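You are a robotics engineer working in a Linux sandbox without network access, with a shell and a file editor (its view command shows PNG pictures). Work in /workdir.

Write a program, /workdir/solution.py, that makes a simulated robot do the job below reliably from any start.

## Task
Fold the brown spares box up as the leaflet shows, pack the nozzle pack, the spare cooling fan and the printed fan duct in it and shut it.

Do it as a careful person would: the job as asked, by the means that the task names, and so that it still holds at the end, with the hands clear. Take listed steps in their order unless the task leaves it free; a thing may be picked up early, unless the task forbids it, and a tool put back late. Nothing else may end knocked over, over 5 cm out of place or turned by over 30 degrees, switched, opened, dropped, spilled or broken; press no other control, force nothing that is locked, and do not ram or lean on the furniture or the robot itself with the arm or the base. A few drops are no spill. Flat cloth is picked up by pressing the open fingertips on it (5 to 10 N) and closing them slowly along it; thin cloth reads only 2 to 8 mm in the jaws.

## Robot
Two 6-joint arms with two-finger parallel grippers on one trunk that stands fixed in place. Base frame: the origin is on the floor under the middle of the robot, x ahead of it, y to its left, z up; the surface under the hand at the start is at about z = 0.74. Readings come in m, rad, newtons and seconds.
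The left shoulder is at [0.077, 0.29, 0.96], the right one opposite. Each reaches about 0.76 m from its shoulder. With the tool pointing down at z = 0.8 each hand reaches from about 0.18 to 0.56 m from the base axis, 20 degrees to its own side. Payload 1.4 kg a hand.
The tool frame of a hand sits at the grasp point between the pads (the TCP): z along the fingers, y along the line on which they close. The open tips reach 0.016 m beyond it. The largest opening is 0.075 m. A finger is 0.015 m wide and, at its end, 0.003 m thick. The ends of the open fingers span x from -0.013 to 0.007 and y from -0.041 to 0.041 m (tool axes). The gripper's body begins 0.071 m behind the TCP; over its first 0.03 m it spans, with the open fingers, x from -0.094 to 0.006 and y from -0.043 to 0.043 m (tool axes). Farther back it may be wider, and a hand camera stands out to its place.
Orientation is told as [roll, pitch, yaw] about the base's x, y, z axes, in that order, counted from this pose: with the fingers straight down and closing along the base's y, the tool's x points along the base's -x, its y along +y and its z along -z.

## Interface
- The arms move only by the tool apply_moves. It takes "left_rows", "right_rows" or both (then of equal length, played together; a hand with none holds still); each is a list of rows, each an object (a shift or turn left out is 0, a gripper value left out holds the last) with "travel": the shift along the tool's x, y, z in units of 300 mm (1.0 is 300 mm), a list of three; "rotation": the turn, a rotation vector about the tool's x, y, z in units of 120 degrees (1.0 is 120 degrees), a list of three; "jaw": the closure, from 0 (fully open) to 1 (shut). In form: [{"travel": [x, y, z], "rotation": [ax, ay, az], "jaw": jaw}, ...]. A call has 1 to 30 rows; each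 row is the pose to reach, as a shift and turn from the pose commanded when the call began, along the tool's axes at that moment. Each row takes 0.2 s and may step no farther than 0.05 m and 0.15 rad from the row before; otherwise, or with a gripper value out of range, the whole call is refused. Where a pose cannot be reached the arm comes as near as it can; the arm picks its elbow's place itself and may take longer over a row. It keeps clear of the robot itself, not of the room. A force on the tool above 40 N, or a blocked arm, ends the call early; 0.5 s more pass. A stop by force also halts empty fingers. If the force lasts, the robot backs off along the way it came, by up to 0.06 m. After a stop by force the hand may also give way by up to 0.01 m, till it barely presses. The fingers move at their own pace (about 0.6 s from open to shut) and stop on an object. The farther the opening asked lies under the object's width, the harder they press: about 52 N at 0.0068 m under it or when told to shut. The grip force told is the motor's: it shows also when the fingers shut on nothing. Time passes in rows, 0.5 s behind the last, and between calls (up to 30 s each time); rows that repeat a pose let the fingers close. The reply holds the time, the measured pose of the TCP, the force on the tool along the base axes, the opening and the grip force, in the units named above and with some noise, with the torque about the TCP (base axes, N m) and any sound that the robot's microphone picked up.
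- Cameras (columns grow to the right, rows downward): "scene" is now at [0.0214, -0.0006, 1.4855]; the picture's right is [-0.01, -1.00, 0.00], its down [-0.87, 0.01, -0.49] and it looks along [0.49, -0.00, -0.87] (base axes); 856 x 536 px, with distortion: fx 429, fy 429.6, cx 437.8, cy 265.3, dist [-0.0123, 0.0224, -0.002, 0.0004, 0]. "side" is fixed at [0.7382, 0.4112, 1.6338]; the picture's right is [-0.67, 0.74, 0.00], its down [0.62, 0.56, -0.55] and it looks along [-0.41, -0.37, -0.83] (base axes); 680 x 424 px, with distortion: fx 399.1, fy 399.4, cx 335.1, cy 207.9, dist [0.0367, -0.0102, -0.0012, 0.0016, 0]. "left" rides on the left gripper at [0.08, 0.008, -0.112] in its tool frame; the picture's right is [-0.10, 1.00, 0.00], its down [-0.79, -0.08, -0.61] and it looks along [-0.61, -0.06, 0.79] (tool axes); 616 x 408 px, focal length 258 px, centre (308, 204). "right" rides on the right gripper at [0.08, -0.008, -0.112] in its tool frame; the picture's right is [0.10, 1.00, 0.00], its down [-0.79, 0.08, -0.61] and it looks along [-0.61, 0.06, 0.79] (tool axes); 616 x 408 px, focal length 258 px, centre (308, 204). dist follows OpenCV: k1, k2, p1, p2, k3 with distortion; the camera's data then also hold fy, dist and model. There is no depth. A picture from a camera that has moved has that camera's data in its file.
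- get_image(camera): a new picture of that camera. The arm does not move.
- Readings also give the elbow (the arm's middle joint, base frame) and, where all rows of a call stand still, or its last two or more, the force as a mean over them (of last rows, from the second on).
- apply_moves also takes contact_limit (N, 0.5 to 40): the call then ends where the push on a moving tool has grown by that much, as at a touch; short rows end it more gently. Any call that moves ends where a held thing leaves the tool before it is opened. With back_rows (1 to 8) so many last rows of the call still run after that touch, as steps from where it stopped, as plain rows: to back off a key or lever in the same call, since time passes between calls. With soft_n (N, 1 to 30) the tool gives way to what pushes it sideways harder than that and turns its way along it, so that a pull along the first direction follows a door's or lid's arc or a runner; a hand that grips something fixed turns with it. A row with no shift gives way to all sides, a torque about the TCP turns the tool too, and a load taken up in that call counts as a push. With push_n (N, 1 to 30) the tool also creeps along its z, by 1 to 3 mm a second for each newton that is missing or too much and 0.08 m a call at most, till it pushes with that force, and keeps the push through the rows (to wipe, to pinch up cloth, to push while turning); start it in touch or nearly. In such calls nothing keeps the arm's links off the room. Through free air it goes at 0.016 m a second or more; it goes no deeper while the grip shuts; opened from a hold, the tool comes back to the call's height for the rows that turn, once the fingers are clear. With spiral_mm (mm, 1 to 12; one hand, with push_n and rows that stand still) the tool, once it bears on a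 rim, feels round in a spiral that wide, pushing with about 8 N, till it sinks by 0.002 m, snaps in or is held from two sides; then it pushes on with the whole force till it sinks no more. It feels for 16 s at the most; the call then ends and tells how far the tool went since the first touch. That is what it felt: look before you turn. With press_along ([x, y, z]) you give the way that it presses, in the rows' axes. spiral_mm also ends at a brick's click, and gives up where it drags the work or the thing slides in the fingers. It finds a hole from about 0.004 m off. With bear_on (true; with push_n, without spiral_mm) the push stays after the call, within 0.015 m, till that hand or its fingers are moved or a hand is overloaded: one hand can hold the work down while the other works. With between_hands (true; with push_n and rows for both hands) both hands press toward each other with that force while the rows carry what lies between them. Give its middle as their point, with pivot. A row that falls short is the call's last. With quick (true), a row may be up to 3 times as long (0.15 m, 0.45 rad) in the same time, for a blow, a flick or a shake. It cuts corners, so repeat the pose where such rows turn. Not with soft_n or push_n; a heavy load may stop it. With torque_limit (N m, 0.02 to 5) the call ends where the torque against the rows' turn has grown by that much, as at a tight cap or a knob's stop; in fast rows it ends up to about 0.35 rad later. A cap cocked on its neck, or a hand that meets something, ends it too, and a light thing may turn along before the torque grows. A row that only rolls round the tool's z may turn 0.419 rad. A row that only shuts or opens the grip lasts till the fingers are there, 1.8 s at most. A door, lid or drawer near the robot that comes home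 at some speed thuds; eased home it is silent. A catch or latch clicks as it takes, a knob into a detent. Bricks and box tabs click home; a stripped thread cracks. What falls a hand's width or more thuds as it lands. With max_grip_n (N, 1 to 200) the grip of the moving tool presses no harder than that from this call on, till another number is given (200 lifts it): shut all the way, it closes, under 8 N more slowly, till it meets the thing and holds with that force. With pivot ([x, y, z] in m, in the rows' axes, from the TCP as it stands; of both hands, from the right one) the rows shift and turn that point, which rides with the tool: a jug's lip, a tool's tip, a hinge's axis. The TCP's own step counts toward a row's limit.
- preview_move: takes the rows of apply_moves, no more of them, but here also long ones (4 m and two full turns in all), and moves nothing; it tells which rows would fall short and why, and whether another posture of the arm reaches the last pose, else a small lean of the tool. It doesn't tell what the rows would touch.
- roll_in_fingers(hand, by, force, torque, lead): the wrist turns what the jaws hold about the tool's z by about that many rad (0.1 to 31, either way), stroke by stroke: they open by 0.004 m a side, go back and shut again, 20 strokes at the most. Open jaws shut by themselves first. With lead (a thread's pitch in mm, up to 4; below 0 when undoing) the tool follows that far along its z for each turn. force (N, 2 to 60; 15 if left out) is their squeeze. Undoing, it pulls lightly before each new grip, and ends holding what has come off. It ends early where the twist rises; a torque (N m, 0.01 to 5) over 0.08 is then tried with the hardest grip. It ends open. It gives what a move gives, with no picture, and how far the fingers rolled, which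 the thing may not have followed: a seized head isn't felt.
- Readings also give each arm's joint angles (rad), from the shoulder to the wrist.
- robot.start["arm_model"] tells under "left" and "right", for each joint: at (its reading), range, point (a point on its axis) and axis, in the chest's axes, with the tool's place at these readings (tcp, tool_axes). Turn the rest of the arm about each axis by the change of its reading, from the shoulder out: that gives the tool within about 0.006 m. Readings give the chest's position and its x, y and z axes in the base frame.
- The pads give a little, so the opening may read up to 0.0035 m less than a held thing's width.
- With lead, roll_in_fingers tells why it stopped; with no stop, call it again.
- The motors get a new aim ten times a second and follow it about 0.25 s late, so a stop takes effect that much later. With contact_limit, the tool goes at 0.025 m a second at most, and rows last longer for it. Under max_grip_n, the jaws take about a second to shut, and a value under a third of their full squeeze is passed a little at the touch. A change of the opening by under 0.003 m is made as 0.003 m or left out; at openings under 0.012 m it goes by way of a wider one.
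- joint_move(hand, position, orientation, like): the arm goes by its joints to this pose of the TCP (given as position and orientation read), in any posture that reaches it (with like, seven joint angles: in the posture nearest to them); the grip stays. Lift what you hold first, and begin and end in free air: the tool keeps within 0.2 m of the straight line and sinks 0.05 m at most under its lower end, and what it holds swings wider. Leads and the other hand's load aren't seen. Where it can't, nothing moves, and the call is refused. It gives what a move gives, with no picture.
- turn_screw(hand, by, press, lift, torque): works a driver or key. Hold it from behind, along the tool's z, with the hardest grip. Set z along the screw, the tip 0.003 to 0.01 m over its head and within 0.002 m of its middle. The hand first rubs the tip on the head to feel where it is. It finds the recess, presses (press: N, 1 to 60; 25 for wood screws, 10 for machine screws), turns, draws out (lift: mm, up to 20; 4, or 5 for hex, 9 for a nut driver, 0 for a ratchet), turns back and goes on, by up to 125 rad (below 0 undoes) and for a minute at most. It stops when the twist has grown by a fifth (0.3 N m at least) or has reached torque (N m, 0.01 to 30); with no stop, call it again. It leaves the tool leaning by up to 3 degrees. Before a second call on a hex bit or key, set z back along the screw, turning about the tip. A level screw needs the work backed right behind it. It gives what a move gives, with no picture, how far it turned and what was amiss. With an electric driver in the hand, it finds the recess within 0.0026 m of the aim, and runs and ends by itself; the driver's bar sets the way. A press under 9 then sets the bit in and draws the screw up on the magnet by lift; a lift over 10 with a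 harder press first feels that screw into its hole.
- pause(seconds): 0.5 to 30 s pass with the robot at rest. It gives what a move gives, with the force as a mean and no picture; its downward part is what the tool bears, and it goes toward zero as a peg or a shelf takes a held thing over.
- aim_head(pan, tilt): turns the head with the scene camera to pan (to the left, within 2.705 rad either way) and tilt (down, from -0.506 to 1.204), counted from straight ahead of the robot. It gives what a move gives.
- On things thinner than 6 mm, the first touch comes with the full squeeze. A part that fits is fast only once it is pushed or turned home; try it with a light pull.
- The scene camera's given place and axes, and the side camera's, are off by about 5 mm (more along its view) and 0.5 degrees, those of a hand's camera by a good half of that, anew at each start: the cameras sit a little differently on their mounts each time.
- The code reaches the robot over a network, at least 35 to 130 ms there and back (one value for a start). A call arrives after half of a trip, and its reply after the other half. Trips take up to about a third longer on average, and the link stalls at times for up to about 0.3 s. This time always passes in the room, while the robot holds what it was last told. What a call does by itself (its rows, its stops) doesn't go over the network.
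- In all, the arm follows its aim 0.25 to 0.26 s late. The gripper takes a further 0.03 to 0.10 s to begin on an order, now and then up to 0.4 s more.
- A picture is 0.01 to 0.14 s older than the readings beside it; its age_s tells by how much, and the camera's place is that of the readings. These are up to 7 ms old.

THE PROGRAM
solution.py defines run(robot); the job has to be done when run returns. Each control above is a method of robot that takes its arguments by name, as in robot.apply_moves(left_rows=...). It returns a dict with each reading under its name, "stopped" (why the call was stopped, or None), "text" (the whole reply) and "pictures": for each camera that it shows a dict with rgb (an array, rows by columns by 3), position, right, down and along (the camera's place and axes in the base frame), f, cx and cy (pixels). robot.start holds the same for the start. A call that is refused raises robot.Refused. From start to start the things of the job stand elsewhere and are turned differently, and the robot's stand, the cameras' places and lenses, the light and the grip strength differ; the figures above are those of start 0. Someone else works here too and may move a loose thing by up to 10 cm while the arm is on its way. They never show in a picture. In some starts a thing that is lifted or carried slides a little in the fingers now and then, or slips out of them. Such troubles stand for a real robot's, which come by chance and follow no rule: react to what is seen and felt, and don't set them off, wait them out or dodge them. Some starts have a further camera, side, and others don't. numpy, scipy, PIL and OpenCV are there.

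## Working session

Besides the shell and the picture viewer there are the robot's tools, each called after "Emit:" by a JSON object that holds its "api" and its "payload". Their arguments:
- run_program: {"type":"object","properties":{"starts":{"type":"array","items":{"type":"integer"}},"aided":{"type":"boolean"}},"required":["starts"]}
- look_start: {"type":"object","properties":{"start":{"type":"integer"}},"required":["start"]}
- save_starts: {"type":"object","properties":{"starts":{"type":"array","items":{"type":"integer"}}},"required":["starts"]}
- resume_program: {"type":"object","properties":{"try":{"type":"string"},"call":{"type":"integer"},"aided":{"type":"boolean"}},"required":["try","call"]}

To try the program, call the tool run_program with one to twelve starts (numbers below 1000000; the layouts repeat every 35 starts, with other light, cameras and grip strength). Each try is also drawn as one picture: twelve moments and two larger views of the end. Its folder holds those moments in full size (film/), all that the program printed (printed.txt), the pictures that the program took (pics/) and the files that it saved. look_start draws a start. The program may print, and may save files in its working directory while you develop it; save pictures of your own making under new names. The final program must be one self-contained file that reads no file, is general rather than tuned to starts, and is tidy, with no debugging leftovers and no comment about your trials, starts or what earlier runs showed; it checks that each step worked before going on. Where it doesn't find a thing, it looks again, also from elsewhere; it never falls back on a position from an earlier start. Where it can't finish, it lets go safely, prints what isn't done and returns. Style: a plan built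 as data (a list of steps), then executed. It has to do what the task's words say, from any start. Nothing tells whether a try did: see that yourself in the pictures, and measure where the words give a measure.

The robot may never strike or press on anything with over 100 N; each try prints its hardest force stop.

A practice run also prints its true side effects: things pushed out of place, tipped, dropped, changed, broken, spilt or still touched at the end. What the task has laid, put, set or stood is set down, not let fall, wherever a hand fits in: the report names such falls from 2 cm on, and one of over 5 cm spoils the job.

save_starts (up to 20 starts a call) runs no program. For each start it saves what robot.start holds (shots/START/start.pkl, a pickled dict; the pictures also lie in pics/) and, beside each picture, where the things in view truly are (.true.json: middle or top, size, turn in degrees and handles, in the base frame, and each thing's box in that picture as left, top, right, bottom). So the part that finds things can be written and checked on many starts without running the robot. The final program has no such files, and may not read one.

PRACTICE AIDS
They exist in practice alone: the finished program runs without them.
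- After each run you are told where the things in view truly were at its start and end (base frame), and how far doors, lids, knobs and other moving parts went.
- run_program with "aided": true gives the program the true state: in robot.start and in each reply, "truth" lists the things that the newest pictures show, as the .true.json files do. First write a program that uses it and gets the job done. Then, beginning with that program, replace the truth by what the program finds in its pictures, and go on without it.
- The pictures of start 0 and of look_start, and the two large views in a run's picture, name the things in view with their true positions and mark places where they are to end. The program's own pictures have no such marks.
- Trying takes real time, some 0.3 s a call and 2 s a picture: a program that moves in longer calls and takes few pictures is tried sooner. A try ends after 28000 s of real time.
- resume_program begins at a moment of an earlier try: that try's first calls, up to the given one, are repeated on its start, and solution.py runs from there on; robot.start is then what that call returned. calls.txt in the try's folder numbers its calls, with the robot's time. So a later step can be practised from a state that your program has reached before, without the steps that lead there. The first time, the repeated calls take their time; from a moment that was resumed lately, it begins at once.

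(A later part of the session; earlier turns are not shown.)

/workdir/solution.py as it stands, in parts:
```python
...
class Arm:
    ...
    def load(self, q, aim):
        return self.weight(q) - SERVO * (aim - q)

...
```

```bash
cd /workdir && cat src/50_rig.py src/60_fold.py
```

```text
# ---------------------------------------------------------------- moving

class Pose:
    """A pose of the tool, told by the tip of one finger (-1, 1) or the middle between the tips (0)."""

    def __init__(self, tip, R, gap=OPEN, finger=0, force=(0, 0, 0), torque=(0, 0, 0)):
        self.tip, self.R, self.gap, self.finger = np.array(tip, float), R, gap, finger
        self.force, self.torque = np.array(force, float), np.array(torque, float)

    @property
    def point(self):
        return np.array([0.001, self.finger * max(self.gap, 0) / 2, REACH])

    @property
    def p(self):
        return self.tip - self.R @ self.point

    def changed(self, shift=(0, 0, 0), **changes):
        return Pose(**{**vars(self), "tip": self.tip + shift, **changes})

    def by(self, finger):
        """The same pose, told by another finger."""
        return self.changed(self.R[:, 1] * (finger - self.finger) * self.gap / 2, finger=finger)

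    def toward(self, other, share):
        start = vars(self.by(other.finger))
        blend = {key: start[key] + (value - start[key]) * share for key, value in vars(other).items() if key != "R"}
        return Pose(R=self.R @ turn(rotvec(self.R.T @ other.R) * share), **blend)


def tool_axes(fingers, camera=None, closing=None):
    """Tool axes from the fingers' direction and roughly where the camera sits or the jaws close."""
    z = unit(fingers)
    y = unit(np.cross(z, camera)) if closing is None else unit(closing - z * (z @ closing))
    return np.column_stack([np.cross(y, z), y, z])


class Rig:
    """The robot, moved by joint paths and by true poses."""

    def __init__(self, robot):
        self.robot = robot
        self.arms = {hand: Arm(hand, robot.start) for hand in HANDS}
        self.belief, self.room = Belief(self.arms), Room(self.arms)
        self.goal = {hand: self.here(hand) for hand in HANDS}

    @property
    def box(self):
        return self.belief.box

    def here(self, hand):
        arm = self.arms[hand]
        p, R = arm.pose()
        return Pose(p + R @ (0.001, 0, REACH), R, arm.gap)

    def take(self, reply):
        for arm in self.arms.values():
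            arm.read(reply)
        return reply

    def play(self, paths, **options):
        """Run through joint paths {hand: [(readings, gap), ...]}, a row for each entry."""
        while any(paths.values()):
            paths = {hand: self.paced(hand, path) for hand, path in paths.items()}
            count = max(len(path) for path in paths.values())
            paths = {hand: path + path[-1:] * (count - len(path)) for hand, path in paths.items()}
            rows = {hand + "_rows": self.arms[hand].rows(path[:30]) for hand, path in paths.items()}
            reply = self.take(self.robot.apply_moves(**rows, **options))
            why = reply["stopped"] or ("out of reach" if "short by" in reply["text"] else None)
            if why:
                for hand in paths:
                    self.arms[hand].aim_here()
                    self.arms[hand].adrift = True
                    self.goal[hand] = self.here(hand)
                raise (Slipped if "left the tool" in why else Setback)("a move ended early: " + why)
            paths = {hand: path[30:] for hand, path in paths.items()}

    def paced(self, hand, path):
        """The path with rows put in wherever a step would be too long."""
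        arm, out = self.arms[hand], []
        last, last_pose = arm.wanted, arm.chain(arm.wanted)
        for q, gap in path:
            p, R = arm.chain(q)[:2]
            count = int(max(norm(p - last_pose[0]) / 0.036, norm(rotvec(last_pose[1].T @ R)) / 0.11,
                            abs(q - last).max() / 0.14)) + 1
            out += [(last + (q - last) * k / count, gap) for k in range(1, count + 1)]
            last, last_pose = q, (p, R)
        return out

    def joint_path(self, hand, poses):
        arm, path = self.arms[hand], []
        q = arm.q
        for pose in poses:
            q, short = arm.solve(pose.p, pose.R, q)
            if short > 0.004:
                raise Setback(f"the {hand} arm does not reach")
            aim = q + arm.straining(q, pose.tip, pose.force, pose.torque)
            path.append((np.clip(aim, arm.limits[0] + 0.01, arm.limits[1] - 0.01), pose.gap))
        return path

    def follow(self, step=0.008, squeeze=200, bite=0.0, **routes):
        """Take each hand through its poses in straight lines, by about step (m) a row.

        The jaws aim bite (m) under the poses' gap, and press with squeeze (N) at most.
        """
        routes = {hand: [self.goal[hand]] + (r if isinstance(r, list) else [r]) for hand, r in routes.items()}
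        legs = max(len(r) for r in routes.values())
        routes = {hand: r + r[-1:] * (legs - len(r)) for hand, r in routes.items()}
        dense = {hand: [] for hand in routes}
        for k in range(legs - 1):
            count = int(max(max(norm(a.p - b.p), 0.06 * norm(rotvec(a.R.T @ b.R)), abs(a.gap - b.gap) / 2,
                                norm(a.force - b.force) * step / 4) / step
                            for a, b in (r[k:k + 2] for r in routes.values()))) + 1
            for hand, r in routes.items():
                dense[hand] += [r[k].toward(r[k + 1], (j + 1) / count) for j in range(count)]
        paths = {hand: self.joint_path(hand, poses) for hand, poses in dense.items()}
        self.goal.update({hand: r[-1] for hand, r in routes.items()})
        self.play({hand: [(q, gap - bite) for q, gap in path] for hand, path in paths.items()}, max_grip_n=squeeze)

    def wait(self, seconds):
        self.take(self.robot.pause(seconds=seconds))

    def swing(self, hand, postures, gap):
        """Go by the joints through these postures."""
        path, last = [], self.arms[hand].wanted
        for q in postures:
            count = int(abs(q - last).max() / 0.1) + 1
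            path += [(last + (q - last) * k / count, gap) for k in range(1, count + 1)]
            last = q
        self.play({hand: path})
        self.goal[hand] = self.here(hand)

    def other_balls(self, hand):
        other = self.arms[OTHER[hand]]
        return balls(other, other.q, other.gap)

    def posture(self, hand, pose):
        """Readings that reach the pose, or None."""
        arm = self.arms[hand]
        bearing = np.arctan2(*(pose.p - arm.points[0])[1::-1])
        for seed in (arm.q, arm.facing(bearing)):
            q, short = arm.solve(pose.p, pose.R, seed)
            if short < 0.001:
                return q
        return None

    def rehearse(self, hand, poses, touching=NAMES):
        """Postures for as many of the poses as the arm can go through, and its least margin up to each.

        The hand may touch the panels named in touching, and those that lie flat.
        """
        arm, q = self.arms[hand], self.posture(hand, poses[0])
        postures, margins, touching = [], [1.0], [*touching, *self.box.flat()]
        for pose in poses if q is not None else ():
            before = q
            q, short = arm.solve(pose.p, pose.R, q)
            margin = min((q - arm.limits[0]).min(), (arm.limits[1] - q).min(), (q[2] - 0.15) / 2,
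                         30 * self.room.clearance(hand, q, pose.gap),
                         0.06 + 40 * (self.box.distance(balls(arm, q, pose.gap), touching) - RADII).min())
            if short > 0.001 or abs(q - before).max() > 1.2 or margin < 0.06:
                break
            postures.append(q)
            margins.append(min(margin, margins[-1]))
        return postures, margins[1:]

    def ease(self, hand, poses, touching=NAMES):
        """The least margin with which an arm goes through all these poses, 0 if it cannot."""
        postures, margins = self.rehearse(hand, poses, touching)
        return margins[-1] if len(postures) == len(poses) else 0.0

    def go(self, hand, pose):
        """Bring the hand to the pose through free air."""
        q = self.posture(hand, pose)
        if q is None:
            raise Setback(f"the {hand} arm does not reach")
        self.go_to_posture(hand, q, pose.gap)
        self.goal[hand] = pose

    def go_to_posture(self, hand, q, gap):
        arm = self.arms[hand]
        way = self.room.route(hand, arm.wanted, q, max(gap, arm.gap), self.box, self.other_balls(hand))
        self.swing(hand, way, gap)
        if arm.adrift:
            p, R = arm.aim_pose
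            angles = Rotation.from_matrix(R @ np.diag([-1.0, 1.0, -1.0])).as_euler("xyz")
            self.take(self.robot.joint_move(hand=hand, position=p.tolist(), orientation=angles.tolist(),
                                            like=np.insert(arm.aim, 2, 0).tolist()))
            arm.adrift = False

    def look(self, name, guesses=(lambda: None,)):
        return self.belief.see_best(self.picture(name), name, guesses, self.room.hides)

    def gauge(self, hand, name, low, high):
        """Look how far a crease stands, which is somewhere from low to high."""
        angles = np.linspace(high, low, int((high - low) / 18) + 2)
        self.look(hand, [partial(self.belief.expect, 8, **{name: angle}) for angle in angles])
        return self.box[name]

    def picture(self, name):
        camera = Camera(self.robot.get_image(camera=name)["pictures"][name])
        if name in HANDS:
            arm = self.arms[name]
            R = camera.R @ arm.eye_axes.T
            p, _, points, axes = arm.chain(arm.q)
            crept = np.r_[camera.p - R @ arm.eye - arm.told[0], rotvec(R @ arm.told[1].T)]
            arm.q = arm.q + np.linalg.lstsq(arm.jacobian(p, points, axes), crept, rcond=0.02)[0]
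            arm.told = camera.p - R @ arm.eye, R
            self.belief.fade_play(name)
        self.belief.set_camera(camera, name)
        return camera


# ---------------------------------------------------------------- folding

SETTING = 10          # seconds for which a crease is held bent


def rest_angle(peak):
    """Where a crease springs back to after it was held at this angle."""
    return max(0.0, 0.61 * peak - 2.3)


def peak_for(rest):
    return (rest + 2.3) / 0.61


def pinch_course(length, start, inset, most_lean, peak):
    """Panel angle, lean of the hand and gap (degrees, mm) while a panel is pinched up.

    One fingertip presses on the card inset mm inside the crease. The other finger takes the panel's edge, and
    the hand leans over so that the edge need not slide on it until the panel is steep enough to do so.
    """
    def edge(angle):
        return np.array([inset + length * cos(angle) + 1.4 * sin(angle), length * sin(angle) - 1.4 * cos(angle) - 1.4])

    course, height = [], max(edge(start)[1], 0)
    for angle in np.arange(start, peak + 2, 2.0):
        corner = edge(angle)
        lean = np.degrees(np.arctan2(corner[1], corner[0]) - np.arcsin(min(1, height / norm(corner))))
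        if lean > most_lean and angle - most_lean < 42:
            break
        lean = min(max([lean, min(angle - 55, 30)] + [row[1] for row in course[-1:]]), most_lean)
        closing = np.array([cos(lean), sin(lean)])
        if corner @ closing < 4:
            break
        across = (inset * sin(angle) + 1.4 + 1.4 * cos(angle)) / sin(angle - lean) if angle > 90 + lean else np.inf
        course.append((angle, lean, across if angle > 90 + lean else corner @ closing))
    return course


def held(box, name, spot, heading, flip, gap=0.0):
    """The hand with a panel between its pads: tips at spot, fingers toward heading (mm and degrees, lying flat)."""
    axes = box.turns[INDEX[name]]
    R = tool_axes(axes @ (cos(heading), sin(heading), 0), closing=flip * axes[:, 2])
    return Pose(box.at(*spot, 0, on=name) + 0.006 * R[:, 0], R, gap)


class Folder(Rig):
    """Folds single creases."""

    def plan_pinch(self, hand, name, length, start, insets, peak, places, leans):
        """The way of pinching that gets the panel farthest: inset, place along the crease, finger, pitch, lean."""
        ways, touching = [], moved_by(name)
        for inset, along, inner, pitch in product(insets, places, (1, -1), (0, -15, -30)):
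            crease = Crease(self.box, name, along)
            for lean in leans:
                course = pinch_course(length, start, inset, lean, peak)
                rows = course[:-1:8] + course[-1:]
                ease = self.ease(hand, [self.pinch_pose(crease, inset, inner, pitch, row) for row in rows], touching)
                if ease:
                    score = min(course[-1][0], peak) + 20 * min(ease, 0.3) - abs(pitch) / 2 - abs(along) / 20
                    ways.append((score - abs(inset - insets[0]) / 3, inset, along, inner, pitch, lean))
                    break
        if not ways:
            raise Setback(f"the {hand} arm does not reach the {name}")
        return max(ways)[1:]

    @staticmethod
    def pinch_pose(crease, inset, inner, pitch, row, press=0.0, share=0.0):
        _, lean, gap = row
        force = -press * crease.up
        return Pose(crease.at(-inset, 0, 1.4), crease.astride(90 + lean, inner, pitch), min(gap / 1000, OPEN), inner,
                    force, np.cross(crease.way(lean) * share * gap / 1000, force))

    def pinch(self, hand, name, length, peak, insets, places=(0,), steepest=60, height=0):
        """One stroke that bends a panel up from card that lies on the table; returns the angle reached."""
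        start = max(0.0, self.box[name])
        leans = [lean for lean in (60, 50, 45, 40, 35, 30, 25, 20) if lean <= min(steepest, 45 if start < 9 else 60)]
        inset, along, inner, pitch, lean = self.plan_pinch(hand, name, length, start, insets, peak, places, leans)
        course = pinch_course(length, start, inset, lean, peak)
        log('  pinch',name,f'start {start:.0f} inset {inset:.0f}',along,inner,pitch,lean,np.round(course[-1]))
        wide = (*course[0][:2], course[0][2] + 12)

        def pose(row, *load):
            return self.pinch_pose(crease, inset, inner, pitch, row, *load)

        crease = Crease(self.box, name, along)
        over = crease.up * (max(length * sin(start), height) + 22) / 1000
        self.go(hand, pose(wide).changed(over))
        self.look(hand)
        crease = Crease(self.box, name, along)
        flat = 0.2 * (start < 9)
        self.follow(0.005, **{hand: [pose(wide).changed(over), pose(wide).changed(0.003 * crease.up),
                                     pose(wide).changed(-0.001 * crease.up), pose(wide, 22, 1.5 * flat)]})
        self.follow(0.002, 10, 0.006, **{hand: [pose(course[0], 22, flat)] * 3})
        trace('bite',self,hand)
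        rest, lean = rest_angle(course[-1][0]), course[-1][1]
        loose = (rest, 0.4 * lean, min(74, inset + max(length * cos(rest), 0) + 14))
        away = pose(loose).changed(crease.up * (length + 15 + height) / 1000)
        try:
            self.follow(0.006, 10, 0.005, **{hand: [pose(row, 22) for row in course[2:-1:3] + course[-1:]]})
            trace('bent',self,hand)
            self.wait(SETTING)
            self.follow(**{hand: [pose((0, lean, course[-1][2] + 6), 15), pose(loose, 12), pose(loose), away]})
        except Slipped:
            self.follow(**{hand: [self.goal[hand].by(inner).changed(0.004 * crease.up, gap=OPEN), away.changed(0.01 * Z, gap=OPEN)]})
        trace('off',self,hand)
        self.belief.loosen(0.006, 2)
        return course[-1][0]

    def raise_panel(self, hand, name, length, rest, inside=(3, 45), beyond=10, **options):
        for _ in range(6):
            start = max(0.0, self.box[name])
            inset = inside[0] if start < 9 else np.clip(63 - length * cos(start), *inside)
            insets = [inset] + [inset - less for less in (8, 16) if inset - less > inside[0]]
            peak = self.pinch(hand, name, length, peak_for(rest) + beyond, insets, **options)
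            if self.gauge(hand, name, start, max(start, rest_angle(peak - 0.8 * beyond))) > rest - 6:
                return
        raise Setback(f"the {name} does not stay up")

    def plan_bend(self, hand, name, spots, headings, start, peak):
        """The grip on a panel's faces that turns it farthest, its angles and the arm's postures."""
        ways = []
        for spot, heading, flip in product(spots, headings, (1, -1)):
            for first in (start, start + 12, start + 24):
                angles = np.linspace(first, peak, int((peak - first) / 8) + 2)
                poses = [held(self.box.folded(**{name: a}), name, spot, heading, flip, CARD) for a in angles]
                postures, margins = self.rehearse(hand, poses, moved_by(name))
                if postures:
                    score = angles[len(postures) - 1] + 20 * min(margins[-1], 0.3) - (first - start) / 4
                    ways.append((score - abs(heading - headings[0]) / 5, -len(ways), (spot, heading, flip),
                                 angles[:len(postures)], postures))
                    break
        if not ways:
            raise Setback(f"the {hand} arm does not reach the {name}")
        return max(ways)[2:]

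    def bend(self, hand, name, spots, headings, peak, bearing=None, **meanwhile):
        """Grip a panel by its faces and turn it about its crease; returns the angle reached.

        The hand leans on the table through the card at the point bearing (mm, box frame), so that the box stays.
        """
        grip, angles, postures = self.plan_bend(hand, name, spots, headings, self.box[name], peak)
        log('  bend',name,fm(np.hstack(grip)),np.round(angles[[0,-1]]))

        def pose(angle, gap=0.0, back=0.0, **others):
            there = held(self.box.folded(**{name: angle}, **others), name, *grip, gap)
            return there.changed(-back * there.R[:, 2])

        def leaning(angle):
            there, force = pose(angle, **meanwhile), -Z * np.interp(angle, (0, 120), (4, 10)) * (bearing is not None)
            return there.changed(force=force, torque=np.cross(self.box.at(*bearing or Z) - there.tip, force))

        wide = 0.024 + (angles[0] - self.box[name]) / 900
        self.go(hand, pose(angles[0], wide, 0.035))
        self.look(hand)
        self.follow(0.005, **{hand: [pose(angles[0], wide, 0.03), pose(angles[0], wide)]})
        self.follow(0.004, **{hand: [pose(angles[0])] * 3})
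        trace('grip',self,hand)
        for part in np.array_split(angles,4):
            self.follow(**{hand: [leaning(angle) for angle in part]})
            trace('bent',self,hand)
        self.wait(SETTING)
        rest = max(rest_angle(angles[-1]), angles[0])
        self.follow(**{hand: [leaning(angle) for angle in np.linspace(angles[-1], rest, 6)] + [pose(rest, **meanwhile)]})
        trace('back',self,hand)
        self.follow(**{hand: [pose(rest, 0.024, **meanwhile)] * 3 + [pose(rest, 0.024, 0.035, **meanwhile)]})
        trace('off',self,hand)
        self.belief.loosen(0.008, 3)
        return angles[-1]

    def fold_ear(self, hand, name, rest):
        side = "side" + name[-1]
        sx, sy = np.sign(PIVOT[INDEX[name], :2])
        headings = [90 + 90 * sx + pitch for pitch in (0, 15, -15, 30, -30)]
        for _ in range(3):
            start = self.box[name]
            peak = self.bend(hand, name, [(sx * 117, sy * 106)], headings, peak_for(rest), (sx * 80, sy * 40, 0),
                             **{side: 88})
            self.belief.expect(2, **{side: self.box[side]})
            if self.gauge(hand, name, start, max(start, rest_angle(peak))) > rest - 7:
                return
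        raise Setback(f"the {name} does not stay in")

    def tuck_roll(self, hand):
        """Press the inner wall down over the ears, which draws the front wall up, then squeeze the two together."""
        # inner fingertip (y, z in mm), gap (mm), push inward and downward (N)
        edge = self.box.R.T @ (self.box.at(0, -150, -1.4, on="inner") - self.box.p) * 1000
        course = [(edge[1], edge[2] + 30, 66, 0, 0), (edge[1], edge[2], 66, 0, 0), (edge[1] + 7, 54, 66, 0.5, 2),
                  (-68, 54, 66, 1.5, 3), (-56, 54, 66, 2, 3), (-44, 52, 66, 2, 3), (-38, 43, 56, 1, 5), (-39, 34, 40, 0, 6),
                  (-44, 24, 28, 0, 5), (-52, 14, 20, 0, 0), (-60, 14, 9, 0, 0)]

        def poses(inner, pitch, lean):
            R = Crease(self.box, "front").astride(90 + lean, inner, pitch)
            return [Pose(self.box.at(0, y, z) + 0.012 * R[:, 0], R, gap / 1000, inner, self.box.R @ (0, inward, -down))
                    for y, z, gap, inward, down in course]

        ease, _, way = max((self.ease(hand, poses(*way)) and min(self.ease(hand, poses(*way)), 0.3) + way[1] / 100 - abs(way[2]) / 50, k, way)
                           for k, way in enumerate(product((1, -1), (0, -15, -30), (0, 5))))
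        log('  tuck',way,ease)
        self.go(hand, poses(*way)[0])
        self.look(hand)
        stroke = poses(*way)
        for pose in stroke[1:]:
            self.follow(0.004, bite=0.009 * (pose.gap < 0.03), **{hand: pose})
            trace('tuck',self,hand)
            if self.here(hand).by(way[0]).tip[2] - pose.tip[2] > 0.016: break
        self.wait(3)
        trace('held',self,hand)
        free = self.here(hand).changed(gap=max(0.035, self.arms[hand].gap + 0.015))
        self.follow(**{hand: [free, free, free.changed(0.07 * Z)]})
        trace('off',self,hand)
```

```bash
cd /workdir && cat exp/_dev.py exp/e0.py exp/e1.py exp/e2.py exp/e3.py exp/e4.py dev/dry.py tmp/t.py v.sh build.sh; ls runs | tail -5
```

```text
# ================================================================ DEV HARNESS
import os, pickle, time, traceback
TRUTH={'left side':'sideL','right side':'sideR','left front ear':'fearL','right front ear':'fearR','left back ear':'bearL','right back ear':'bearR','front wall':'front','wall top':'top','inner wall':'inner','back wall':'back','lid':'lid','left lid wing':'wingL','right lid wing':'wingR','lid flap':'flap','':'box','nozzle pack':'pack','spare cooling fan':'fan','printed fan duct':'duct'}
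def log(*a):
    with open('log.txt','a') as f: print(*a,file=f)
SHOWN={}
def fm(v,k=1,d=0): return ','.join(f'{x*k:.{d}f}' for x in np.ravel(v))
class Spy:
    def __init__(s,robot):
        s.r=robot; s.start=robot.start; s.Refused=robot.Refused; s.n=0; s.truth={}; s.fresh={}; s.note(robot.start); s.t=0; s.hook=None
    def note(s,r):
        s.t=r.get('t',0) or getattr(s,'t',0); s.reply=r
        if 'truth' in r:
            s.fresh={}
            for t in r['truth']:
                n=TRUTH.get(t['name'].replace('brown spares box','').strip())
                if n: s.truth[n]=s.fresh[n]=t
        return r
    def __getattr__(s,name):
        def call(**k):
            s.n+=1; r=s.note(getattr(s.r,name)(**k))
            ex=[l for l in r.get('text','').split('\n') if l and not l.startswith(('left_','right_','t:','chest','head','left joints','right joints'))]
            if ex and name!='get_image': log('    >>',s.n,' '.join(ex)[:200])
            return r
        return call
def plain(rig):
    B=rig.belief
    return dict(n=rig.robot.n,box=(B.box.p,B.box.R,B.box.angles),scene=B.scene,P=B.P,seen=B.seen_at,blocks=rig.room.blocks,truth=rig.robot.truth,
        arms={h:dict(vars(a)) for h,a in rig.arms.items()},goal={h:dict(vars(g)) for h,g in rig.goal.items()},extra=getattr(rig,'extra',{}))
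def mark(rig,name):
    pickle.dump(plain(rig),open(f'mark_{name}.pkl','wb')); log(f'== mark {name} call {rig.robot.n} t={rig.robot.t:.0f}')
def restore(robot,path):
    import glob
    run,name=path.split(':'); d=pickle.load(open(glob.glob(f'/workdir/runs/{run}_*')[0]+f'/mark_{name}.pkl','rb'))
    rig=TOP.__new__(TOP); rig.robot=robot; robot.n=d['n']; robot.truth={**d['truth'],**robot.truth}; rig.arms={}; rig.goal={}
    for h in HANDS:
        a=Arm.__new__(Arm); a.adrift=False; vars(a).update(d['arms'][h]); rig.arms[h]=a
        rig.goal[h]=Pose(**{k:v for k,v in d['goal'][h].items() if k!='point'})
    B=rig.belief=Belief(rig.arms); B.box=Box(*d['box']); B.scene=d['scene']; B.P=d['P']; B.seen_at=d['seen']
    rig.room=Room(rig.arms); rig.room.blocks=d['blocks']; rig.extra=d['extra']
    return rig
def show(rig,tag='',hands=''):
    s=rig.robot; b=rig.box; o=f'{s.n:3d} {tag}'
    for h in hands:
        h={'l':'left','r':'right'}[h]; a=rig.arms[h]; g=rig.goal[h]; me=rig.here(h).by(g.finger)
        o+=f" {h[0]}:{fm(b.R.T@(me.tip-b.p),1e3)} e {fm(b.R.T@(me.tip-g.tip),1e3)} dR {fm(np.degrees(b.R.T@rotvec(me.R@g.R.T)))} F {fm(b.R.T@a.force)} g{a.gap*1e3:.0f}/{a.grip:.0f} |"
    t=s.fresh.get('box')
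    if t: o+=f" box {fm(b.R.T@(np.array(t['centre'])-b.p),1e3)} y{t['yaw']-b.yaw:.0f} t{t['tilt']}"
    ch=[(n,t['now']) for n,t in s.fresh.items() if 'now' in t and abs(t['now']-SHOWN.get(n,0))>1.5]; SHOWN.update(ch)
    log(o,' '.join(f"{n}={v:.0f}" for n,v in ch))
def beliefs(rig):
    log('    belief',' '.join(f"{n}={rig.box[n]:.0f}±{rig.belief.spread(n):.0f}" for n in NAMES[1:] if abs(rig.box[n])>.7 or rig.belief.spread(n)>1))
def cheat(rig,spread=2):
    rig.belief.expect(spread,**{n:t['now'] for n,t in rig.robot.fresh.items() if 'now' in t and (abs(t['now'])>.5 or abs(rig.box[n])>.5)})
def overlay(rig,name,edges,ok):
    im=edges.camera.image.astype(np.uint8)[...,::-1].copy()
    for (u,v),k in zip(edges.uv,ok): cv2.circle(im,(int(u*8),int(v*8)),6,(0,255,0) if k else (0,0,255),-1,cv2.LINE_AA,3)
    os.makedirs('ov',exist_ok=True); cv2.imwrite(f'ov/{rig.robot.n:03d}_{name}.png',im)
def peek(rig,name):
    if name in HANDS: a=rig.box.R.T@(rig.here(name).tip-rig.box.p)
    e,ok=rig.look(name); overlay(rig,name,e,ok)
    d=fm(rig.box.R.T@(rig.here(name).tip-rig.box.p)-a,1e3,1) if name in HANDS else ''
    log(f'    look {rig.robot.n} {name} {ok.sum()}/{len(ok)} {d}')
def snap(rig,name='scene'): rig.robot.get_image(camera=name)
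def runner(f,state=None):
    def run(robot):
        spy=Spy(robot); rig=restore(spy,state) if state else TOP(spy)
        try: f(rig)
        except Exception as e:
            log('EXC',repr(e),' < '.join(f'{x.name}:{x.lineno}' for x in traceback.extract_tb(e.__traceback__)[:0:-1])); show(rig,'end','lr'); snap(rig)
    return run
def dev_start(rig):
    """truth-aided start: place the box, calibrate both hands"""
    t=rig.robot.truth['box']; rig.belief.place(*t['centre'][:2],t['yaw'],0.002,0.6)
    rig.room.blocks['leaflet']=(np.array([t['centre'][0]+0.28,t['centre'][1]+.05,TABLE+.13]),np.eye(3),np.array([.08,.22,.135]))
    for h in HANDS: rig.belief.see_fingers(Camera(rig.robot.start['pictures'][h]),h)
def park(rig,h):
    a=rig.arms[h]; s=1 if h=='left' else -1
    rig.go(h,Pose([0.30,s*0.48,0.98],tool_axes(-Z,camera=np.array([-1,-s*.6,0]))))
def calibrate(rig,h,views):
    for (x,y,z),yaw,tilt in views:
        R=rig.box.R@about(Z,yaw)@about(X,tilt[0])@about(Y,tilt[1])@tool_axes(-Z,camera=-X)
        try: rig.go(h,Pose(rig.box.at(x,y,z),R))
        except Setback as e: log('   skip',e); continue
        peek(rig,h)
def remark(rig):
    rig.room.blocks['leaflet']=leaflet_block(0.569,0.162,8.5)
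    for a in rig.arms.values():
        if not hasattr(a,'wanted'): a.wanted=a.aim; a.lead=np.zeros(6)
def trace(tag,rig,hands=''):
    show(rig,tag,''.join(h[0] for h in ([hands] if hands in HANDS else hands)))
_look=Rig.look
def _peek(rig,name,*g):
    if name in HANDS: a=rig.box.R.T@(rig.here(name).tip-rig.box.p)
    e,ok=_look(rig,name,*g); overlay(rig,name,e,ok)
    d=fm(rig.box.R.T@(rig.here(name).tip-rig.box.p)-a,1e3,1) if name in HANDS else ''
    T=rig.robot.fresh
    log(f'    look {rig.robot.n} {name} {ok.sum()}/{len(ok)} {d}',' '.join(f"{n}={rig.box[n]:.0f}/{T[n]['now']:.0f}" for n in NAMES[1:] if n in T and abs(rig.box[n]-T[n]['now'])>3.5))
    return e,ok
Rig.look=_peek
def peek(rig,name): return rig.look(name)
TOP=Folder
def main(rig):
    dev_start(rig)
    park(rig,'right')
    calibrate(rig,'left',[((0,60,150),0,(0,0)),((0,180,90),20,(25,0)),((20,-60,70),-30,(-30,0)),((0,60,60),-80,(0,-15)),((30,200,50),0,(-25,-15))])
    park(rig,'left'); peek(rig,'scene')
    calibrate(rig,'right',[((-20,-80,150),30,(0,-20)),((0,-120,70),50,(25,-10)),((-40,0,70),80,(-25,-20)),((-30,-100,50),0,(20,0)),((-40,-20,60),90,(20,-25))])
    park(rig,'right'); peek(rig,'scene'); show(rig,'','lr'); mark(rig,'cal')
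run=runner(main)
def main(rig):
    remark(rig)
    rig.raise_panel('left','sideL',49.2,89); mark(rig,'L')
    rig.raise_panel('left','sideR',49.2,89); mark(rig,'R')
run=runner(main,'021:cal')
def main(rig):
    for n in ('fearL','fearR','bearR','bearL'):
        rig.fold_ear('left',n,92)
    rig.let_up('right'); snap(rig); mark(rig,'ears')
run=runner(main,'028:R')
def main(rig):
    rig.room.blocks['board']=(np.array([.424,-.196,TABLE+.012]),about(Z,21),np.array([.145,.06,.018]))
    rig.raise_panel('left','roll',46.8,52,(3,41),0,places=(0,-15,15,-30,30)); mark(rig,'lift')
    for n in ('fearL','fearR','bearR','bearL'):
        rig.fold_ear('left',n,92)
    mark(rig,'ears')
    rig.raise_panel('left','roll',46.8,92,(3,47),places=(-15,15,-10,10,-20,20),leans=(30,25,20)); snap(rig); mark(rig,'roll')
    rig.raise_panel('left','front',55,51,(12,26),places=(0,-20,20),height=50); snap(rig); mark(rig,'front')
run=runner(main,'028:R')
def main(rig):
    rig.belief.expect(1,top=2,inner=87)
    rig.raise_panel('left','front',55,51,(12,26),places=(0,-20,20),height=50); mark(rig,'front')
    rig.tuck_roll('left'); cheat(rig); rig.look('left'); snap(rig); mark(rig,'tuck')
run=runner(main,'033:roll')
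"""dry run: kinematics only. usage: from dry import *; rig=dry('028:R') or dry(start=5)"""
import sys,pickle,json,glob,shutil,os,time
shutil.copy('/workdir/solution.py','/workdir/tmp/sol.py'); sys.path.insert(0,'/workdir/tmp')
import sol
from sol import *
def _play(self,paths,**k):
    for h,p in paths.items():
        a=self.arms[h]; a.rows(self.paced(h,p)); a.q=a.wanted.copy(); a.aim=a.q.copy(); a.gap=max(p[-1][1],0.002); a.told=a.chain(a.q)[:2]
Rig.play=_play; Rig.look=lambda s,n,g=(lambda:None,):(g[0](),None); Rig.wait=lambda s,t:None
sol.log=lambda *a:print(*a); sol.trace=lambda *a:None; sol.snap=lambda *a:None; sol.mark=lambda *a:None; sol.show=lambda *a:None
def truth(s):
    T={}
    for f in glob.glob(f'/workdir/shots/{s}/pics/*.true.json'):
        d=json.load(open(f))
        for t in (d if isinstance(d,list) else d.get('things',d)):
            n=TRUTH.get(t['name'].replace('brown spares box','').strip())
            if n: T[n]=t
    return T
def dry(state=None,start=0):
    class R: pass
    R.start=pickle.load(open(f'/workdir/shots/{start}/start.pkl','rb')); R.truth=truth(start); R.fresh={}; R.n=0; R.t=0
    if state: return restore(R,state)
    rig=TOP(R); t=R.truth['box']; rig.belief.place(*t['centre'][:2],t['yaw']); return rig
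sys_path=__import__('sys').path; sys_path.insert(0,'dev')
from dry import *
rig=dry(sys.argv[1]); t=time.time(); sol.main(rig); print(time.time()-t)
#!/bin/bash
# v.sh [cols] [scale] [dir]: log + montage of the newest run
d=$(/workdir/last.sh); echo $d; cat $d/log.txt; tail -3 $d/printed.txt
f=$(ls $d/${3:-pics}/*.png 2>/dev/null | grep -v /000_); [ -n "$f" ] && python3 /workdir/dev/mont.py $f -c ${1:-3} -s ${2:-0.8} --crop 180 130 560 400
#!/bin/bash
# build.sh [exp file]: solution.py = src/* (+ dev harness + experiment)
cd /workdir; if [ -n "$1" ]; then cat $(ls src/*.py | grep -v 99_) exp/_dev.py "$1" > solution.py; else cat src/*.py > solution.py; fi
python3 -m py_compile solution.py
031_start0
032_start0
033_start0
034_start0
035_start0
```

View /workdir/start0/pics/000_scene.png

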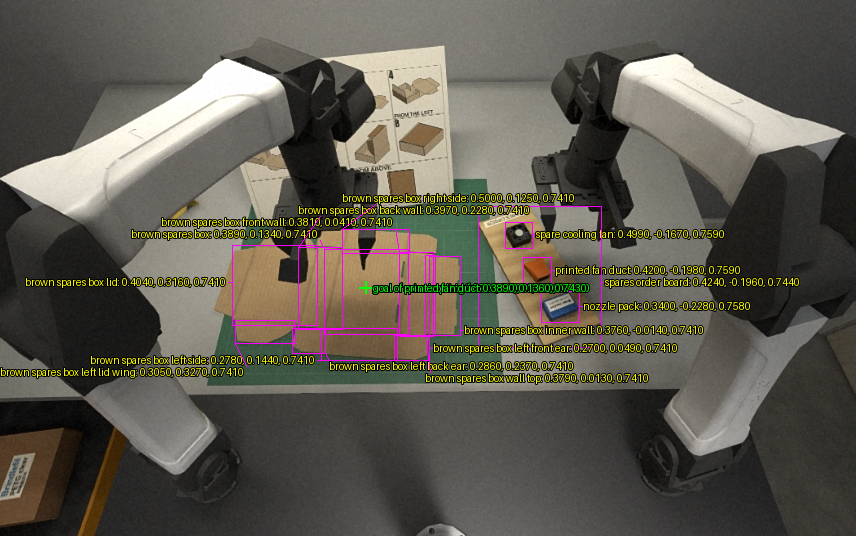

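```bash
cd /workdir && cat runs/035_start0/log.txt; ls runs/035_start0 runs/035_start0/film; ls tmp | head -80
```

```text
  pinch front start 0 inset 12 0 1 0 45 [56. 45. 62.]
    look 164 left 232/272 -2.7,-4.1,1.4 fearL=88/91
166 bite l:-4,-60,3 e -4,-3,2 dR -0,0,-0 F -1,0,22 g68/11 | box 2,0,-0 y-0 t0 inner=89 fearR=88 fearL=91 sideR=86 sideL=84 bearR=91 bearL=91
167 bent l:8,-67,6 e 8,-10,4 dR 1,-6,-4 F -4,-1,27 g56/0 | box 3,5,-0 y-1 t0 front=46 inner=95 top=4 sideR=75
169 off l:-0,-58,121 e -0,-1,-1 dR -1,1,-0 F -4,1,-2 g72/0 | box 2,6,1 y-1 t0 inner=87 top=2 front=24 sideR=71
    look 170 left 148/210 0.6,-4.8,-0.1 sideR=86/71 fearL=88/91
  pinch front start 24 inset 13 -20 1 0 60 [96. 60. 50.]
    look 172 left 214/327 0.9,-0.0,0.4 sideR=86/71 fearL=88/91
174 bite l:-22,-57,3 e -2,-1,1 dR 0,0,-0 F 2,-4,21 g62/10 | box 1,-0,-0 y-0 t0 
    >> 175 stopped in row 13 (left hand): the held thing left the tool; the commanded pose is now the measured one
176 off l:-20,-56,116 e 0,0,-16 dR 4,-2,0 F -1,0,-2 g75/0 | box 0,8,1 y-1 t0 front=38 fearR=89 sideR=74
    look 177 left 186/258 -0.2,-8.5,-0.1 sideR=86/74 fearL=88/93
  pinch front start 37 inset 19 0 1 0 60 [99. 43. 45.]
    look 180 left 210/287 0.6,1.1,0.2 sideR=86/74 fearL=88/93
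182 bite l:-3,-52,3 e -3,-2,2 dR 0,0,-0 F 1,-1,22 g60/1 | box -0,0,-0 y-0 t0 front=40
183 bent l:-2,-55,5 e -2,-6,4 dR 0,-0,-0 F 2,-3,23 g39/0 | box -0,0,-0 y-0 t0 front=100 top=3 inner=78 fearL=138 fearR=146 sideR=76 sideL=73
185 off l:-1,-53,121 e -1,-3,-1 dR -1,0,-0 F 1,-0,-1 g62/0 | box -0,0,1 y-0 t0 top=1 front=58 fearR=89 fearL=93 sideR=72
    look 186 left 125/240 -2.7,-2.4,1.3 sideL=82/72 sideR=86/72 fearL=88/93 front=51/58 inner=87/78
== mark front call 186 t=568
  tuck (1, 0, 0) 0.3
    look 188 left 123/214 -1.4,-2.5,-1.1 sideL=82/72 sideR=86/72 fearL=88/93 front=51/58 inner=87/78
189 tuck l:-13,-86,63 e -1,-0,2 dR 0,-0,-0 F -1,0,3 g66/0 | box -5,-4,1 y-0 t0 inner=91 front=55
190 tuck l:-14,-82,58 e -2,-4,4 dR -0,0,-0 F -0,-2,5 g66/0 | box -5,-4,1 y-0 t0 inner=102
191 tuck l:-13,-67,59 e -1,1,5 dR 0,-0,0 F 4,-5,5 g66/0 | box -4,-3,-0 y-0 t0 front=70 fearL=111 fearR=110 sideR=75
192 tuck l:-13,-53,56 e -1,3,2 dR 1,0,0 F 7,-4,2 g66/0 | box -4,-2,-0 y-0 t0 inner=100 front=83 fearL=129 fearR=128 sideL=82 sideR=82
193 tuck l:-12,-40,53 e -0,4,1 dR 1,0,-0 F 2,-2,2 g66/0 | box -5,3,-0 y-0 t0 front=89 fearR=90 fearL=137 sideL=88 sideR=85
194 tuck l:-14,-33,35 e -2,5,-8 dR 1,0,-0 F 0,-1,2 g55/0 | box -4,2,-0 y-0 t0 top=4 inner=120 fearL=89 sideL=85
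195 tuck l:-14,-39,24 e -2,0,-10 dR -0,0,0 F 4,-3,1 g39/14 | box -4,-6,2 y-0 t1 inner=128 top=1
196 tuck l:-14,-51,23 e -2,-7,-1 dR -0,0,-0 F 1,-1,6 g21/16 | box -4,-1,-0 y-0 t0 inner=130 top=25 sideL=88 sideR=87
197 tuck l:-15,-59,23 e -3,-7,9 dR -0,0,-0 F -3,1,4 g13/12 | box -4,0,1 y1 t0 inner=125 top=45
198 tuck l:-13,-62,23 e -1,-2,9 dR -1,0,0 F -2,2,3 g8/52 | box -3,1,1 y-0 t0 inner=123 top=56
199 held l:-13,-62,23 e -1,-2,9 dR -1,0,0 F -2,2,3 g8/51 | box -3,1,1 y-0 t0 
200 off l:-12,-64,92 e 1,2,-1 dR 0,0,0 F -0,0,-2 g35/0 | box -3,0,1 y-0 t0 inner=87 top=29 front=59 fearL=88 fearR=88 sideL=86
    look 201 left 189/222 3.8,-0.3,-0.5 
== mark tuck call 202 t=590
runs/035_start0:
calls.txt
film
film.png
log.txt
mark_front.pkl
mark_tuck.pkl
ov
pics
printed.txt
solution.py

runs/035_start0/film:
00_224s.png
01_255s.png
02_278s.png
03_314s.png
04_350s.png
05_394s.png
06_420s.png
07_470s.png
08_496s.png
09_551s.png
10_581s.png
11_591s.png
a.png
b.png
c.png
cal.py
cal2.py
cal3.py
cal4.py
chk.py
dbg.pkl
fing.py
geo.py
kp.py
m0.png
m1.png
m2.png
map.py
plane.py
rect.py
res.py
sol.py
t.py
t1.py
t2.py
top.py
```

```bash
cd /workdir && python3 - <<'E'
import cv2,glob
fs=sorted(glob.glob('runs/021_start0/pics/*scene*.png')); print(fs)
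im=cv2.imread(fs[-1]); c=im[30:240,230:470]; c=cv2.resize(c,None,fx=4,fy=4,interpolation=cv2.INTER_CUBIC); cv2.imwrite('tmp/a.png',c)
E
ls runs/035_start0/pics
```

```text
['runs/021_start0/pics/000_scene.png', 'runs/021_start0/pics/016_scene.png', 'runs/021_start0/pics/032_scene.png']
204_scene.json
204_scene.png
206_left.json
206_left.png
213_left.json
213_left.png
215_left.json
215_left.png
220_left.json
220_left.png
223_left.json
223_left.png
230_left.json
230_left.png
232_left.json
232_left.png
246_left.json
246_left.png
247_scene.json
247_scene.png
```

View /workdir/tmp/a.png

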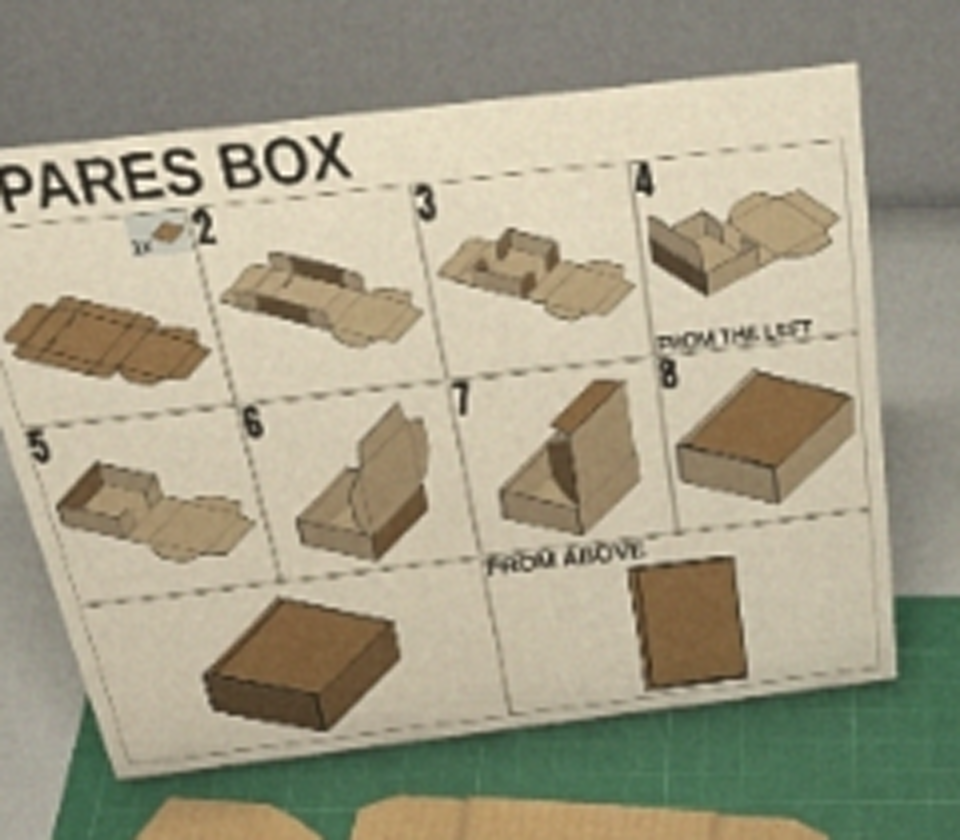

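View /workdir/runs/035_start0/pics/201_left.png

```text
The path /workdir/runs/035_start0/pics/201_left.png does not exist. Please provide a valid path.
```

```bash
cd /workdir && grep -n "roll" runs/033_start0/solution.py | head -20; sed -n 1,40p runs/033_start0/log.txt | cut -c1-190; python3 - <<'E'
import json
d=json.load(open('shots/0/pics/000_scene.true.json'))
for t in (d if isinstance(d,list) else d['things']):
    if 'top' in t['name'] or 'inner' in t['name'] or t['name'].endswith('box') or 'lid' in t['name'] or 'goal' in t['name']: print(t)
E
```

```text
133:    along = np.roll(outline, -1, 0) - outline
146:        for a, b, normal in zip(outline, np.roll(outline, -1, 0), BOUNDS[i][0]):
160:    """The roll stands for the two creases beside the wall's top, which bend alike."""
161:    halves = {"top": degrees["roll"] / 2, "inner": degrees["roll"] / 2} if "roll" in degrees else {}
162:    return {**halves, **{name: angle for name, angle in degrees.items() if name != "roll"}}
178:        return self["top"] + self["inner"] if name == "roll" else np.degrees(self.angles[INDEX[name]])
230:        if name == "roll":
1036:    name = "inner" if name == "roll" else name
1282:    rig.raise_panel('left','roll',46.8,52,(3,41),0,places=(0,-15,15,-30,30)); mark(rig,'lift')
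1286:    rig.raise_panel('left','roll',46.8,92,(3,47),places=(-15,15,-10,10,-20,20),leans=(30,25,20)); snap(rig); mark(rig,'roll')
  pinch roll start 0 inset 3 -15 1 0 60 [64. 58. 47.]
    look 77 left 114/125 0.2,2.5,0.5 
 79 bite l:-17,-124,3 e -2,-2,1 dR 0,-0,0 F 2,-2,23 g49/12 | box 2,-1,1 y-1 t0 sideL=83 sideR=85 bearR=-2
    >> 80 stopped in row 17 (left hand): the held thing left the tool; the commanded pose is now the measured one
 81 bent l:-23,-126,4 e -8,-5,2 dR 1,1,-1 F -0,-2,27 g40/0 | box 2,1,1 y-1 t0 inner=25
 83 off l:-15,-120,49 e 0,2,-14 dR 4,-0,1 F 0,0,-1 g53/0 | box 3,2,1 y0 t0 inner=23
    look 84 left 95/98 -1.8,0.2,0.7 top=7/-0 inner=14/23
  pinch roll start 21 inset 19 -15 1 0 60 [89. 48. 48.]
    look 87 left 121/142 -0.2,-1.9,-0.1 top=7/-0 inner=15/23
 89 bite l:-17,-104,2 e -2,1,1 dR 1,-0,-0 F -1,2,21 g63/14 | box 1,2,1 y-1 t0 
 90 bent l:-18,-110,5 e -3,-5,4 dR -0,0,-1 F 1,-1,23 g42/0 | box 1,2,1 y-1 t0 inner=89 top=8
 92 off l:-16,-106,63 e -1,-1,0 dR -0,0,-0 F 0,0,-1 g62/0 | box 1,2,1 y-1 t0 inner=51 top=1
    look 93 left 143/153 0.7,0.9,0.6 top=16/1 inner=37/51
== mark lift call 93 t=282
  bend fearL -117,-106,0,1 [  0. 155.]
    look 95 left 182/217 -0.8,-2.5,0.1 top=11/1 inner=41/51
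 97 grip l:-91,-98,29 e -1,2,-2 dR 0,0,0 F -1,1,-1 g2/52 | box -0,1,1 y-1 t0 
 98 bent l:-68,-93,29 e -2,-0,-2 dR 0,1,-1 F -4,5,6 g2/52 | box -5,6,1 y3 t0 fearL=35 sideL=88
 99 bent l:-57,-74,30 e -3,-1,-1 dR -0,0,-1 F 2,-3,6 g2/51 | box -5,6,1 y3 t0 fearL=73
100 bent l:-58,-52,30 e -1,-2,-2 dR -0,0,-1 F 1,-1,8 g2/52 | box -5,7,1 y3 t0 fearL=111
101 bent l:-73,-38,30 e -0,-3,-1 dR -1,-0,-0 F 2,-1,8 g2/52 | box -6,7,1 y4 t0 fearL=150
103 back l:-52,-67,32 e 1,-2,1 dR -1,-0,0 F 1,-0,-1 g2/52 | box -4,6,2 y4 t0 fearL=88
104 off l:-55,-65,67 e -1,-0,0 dR -0,0,-0 F 1,1,-3 g24/0 | box -4,6,1 y4 t0 sideL=84
    look 105 left 250/317 -0.5,0.2,0.4 fearL=83/88 top=13/1 inner=39/51
  bend fearL -117,-106,0,1 [ 83. 155.]
    look 107 left 239/300 -1.3,-0.4,-0.0 fearL=83/88 top=15/1 inner=38/51
109 grip l:-59,-68,33 e -2,2,-2 dR 0,0,0 F -1,1,-0 g2/52 | box -1,2,1 y-0 t0 fearL=83
110 bent l:-57,-60,30 e -4,0,-2 dR 0,0,-1 F -1,2,9 g2/52 | box 0,1,1 y-0 t0 fearL=98 sideL=90
111 bent l:-61,-48,30 e -2,-1,-1 dR 0,-0,-0 F 2,-3,10 g2/52 | box 0,1,1 y-0 t0 fearL=123
112 bent l:-66,-42,30 e -1,-2,-2 dR 0,-0,-0 F -1,-2,8 g2/52 | box -1,1,-0 y-0 t0 fearL=139
113 bent l:-74,-35,30 e -1,-0,-1 dR 1,-0,-0 F 1,-4,10 g2/52 | box -1,3,-0 y-1 t0 fearL=155
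115 back l:-53,-66,32 e 1,-1,1 dR -0,-0,-0 F 2,-2,0 g2/52 | box 1,-0,2 y-0 t0 fearL=91
116 off l:-54,-65,67 e 1,-0,0 dR -0,0,-0 F -0,0,-2 g24/0 | box 1,-0,1 y-0 t0 sideL=84
    look 117 left 275/331 -1.7,0.8,0.1 fearL=87/92 top=16/1 inner=36/51
  bend fearR 117,-106,180,1 [ 12. 155.]
    look 119 left 299/356 -1.1,1.1,1.8 fearL=88/92 top=14/1 inner=38/51
121 grip l:77,-109,28 e -2,2,-4 dR 0,0,0 F -1,0,-0 g2/52 | box 3,7,1 y-4 t0 fearR=8
122 bent l:55,-99,28 e -1,1,-4 dR -0,0,1 F 1,0,6 g2/53 | box 4,7,1 y-4 t0 fearR=39 sideR=88
123 bent l:41,-71,28 e -0,0,-4 dR -0,0,0 F 2,-1,9 g2/52 | box 4,8,1 y-4 t0 fearR=78
124 bent l:48,-41,28 e -1,-1,-4 dR -0,0,0 F -1,-0,10 g2/52 | box 4,8,1 y-4 t0 fearR=118
{'name': 'brown spares box', 'centre': [0.389, 0.134, 0.741], 'size': [0.173, 0.138, 0.003], 'yaw': -5.0, 'tilt': 0, 'foot_top_z': [0.74, 0.743], 'box': [324, 249, 408, 334]}
{'name': 'brown spares box inner wall', 'centre': [0.376, -0.014, 0.741], 'handles': [[0.375, -0.03, 0.741]], 'moves': 'turns', 'axis': [-1.0, 0.08, 0.0], 'pivot': [0.378, 0.01, 0.741], 'now': 0.0, 'shut_open': [90.0, 0.0], 'box': [429, 256, 460, 335]}
{'name': 'brown spares box wall top', 'centre': [0.379, 0.013, 0.741], 'moves': 'turns', 'axis': [-1.0, 0.08, 0.0], 'pivot': [0.379, 0.017, 0.741], 'now': -0.0, 'shut_open': [90.0, 0.0], 'box': [425, 255, 435, 335]}
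{'name': 'brown spares box left lid wing', 'centre': [0.305, 0.327, 0.741], 'handles': [[0.291, 0.34, 0.741]], 'moves': 'turns', 'axis': [0.08, 1.0, 0.0], 'pivot': [0.323, 0.323, 0.741], 'now': 0.0, 'shut_open': [90.0, 0.0], 'box': [235, 320, 295, 343]}
{'name': 'brown spares box lid', 'centre': [0.404, 0.316, 0.741], 'moves': 'turns', 'axis': [1.0, -0.08, 0.0], 'pivot': [0.399, 0.252, 0.741], 'now': -0.0, 'shut_open': [90.0, 0.0], 'box': [232, 245, 317, 325]}
```

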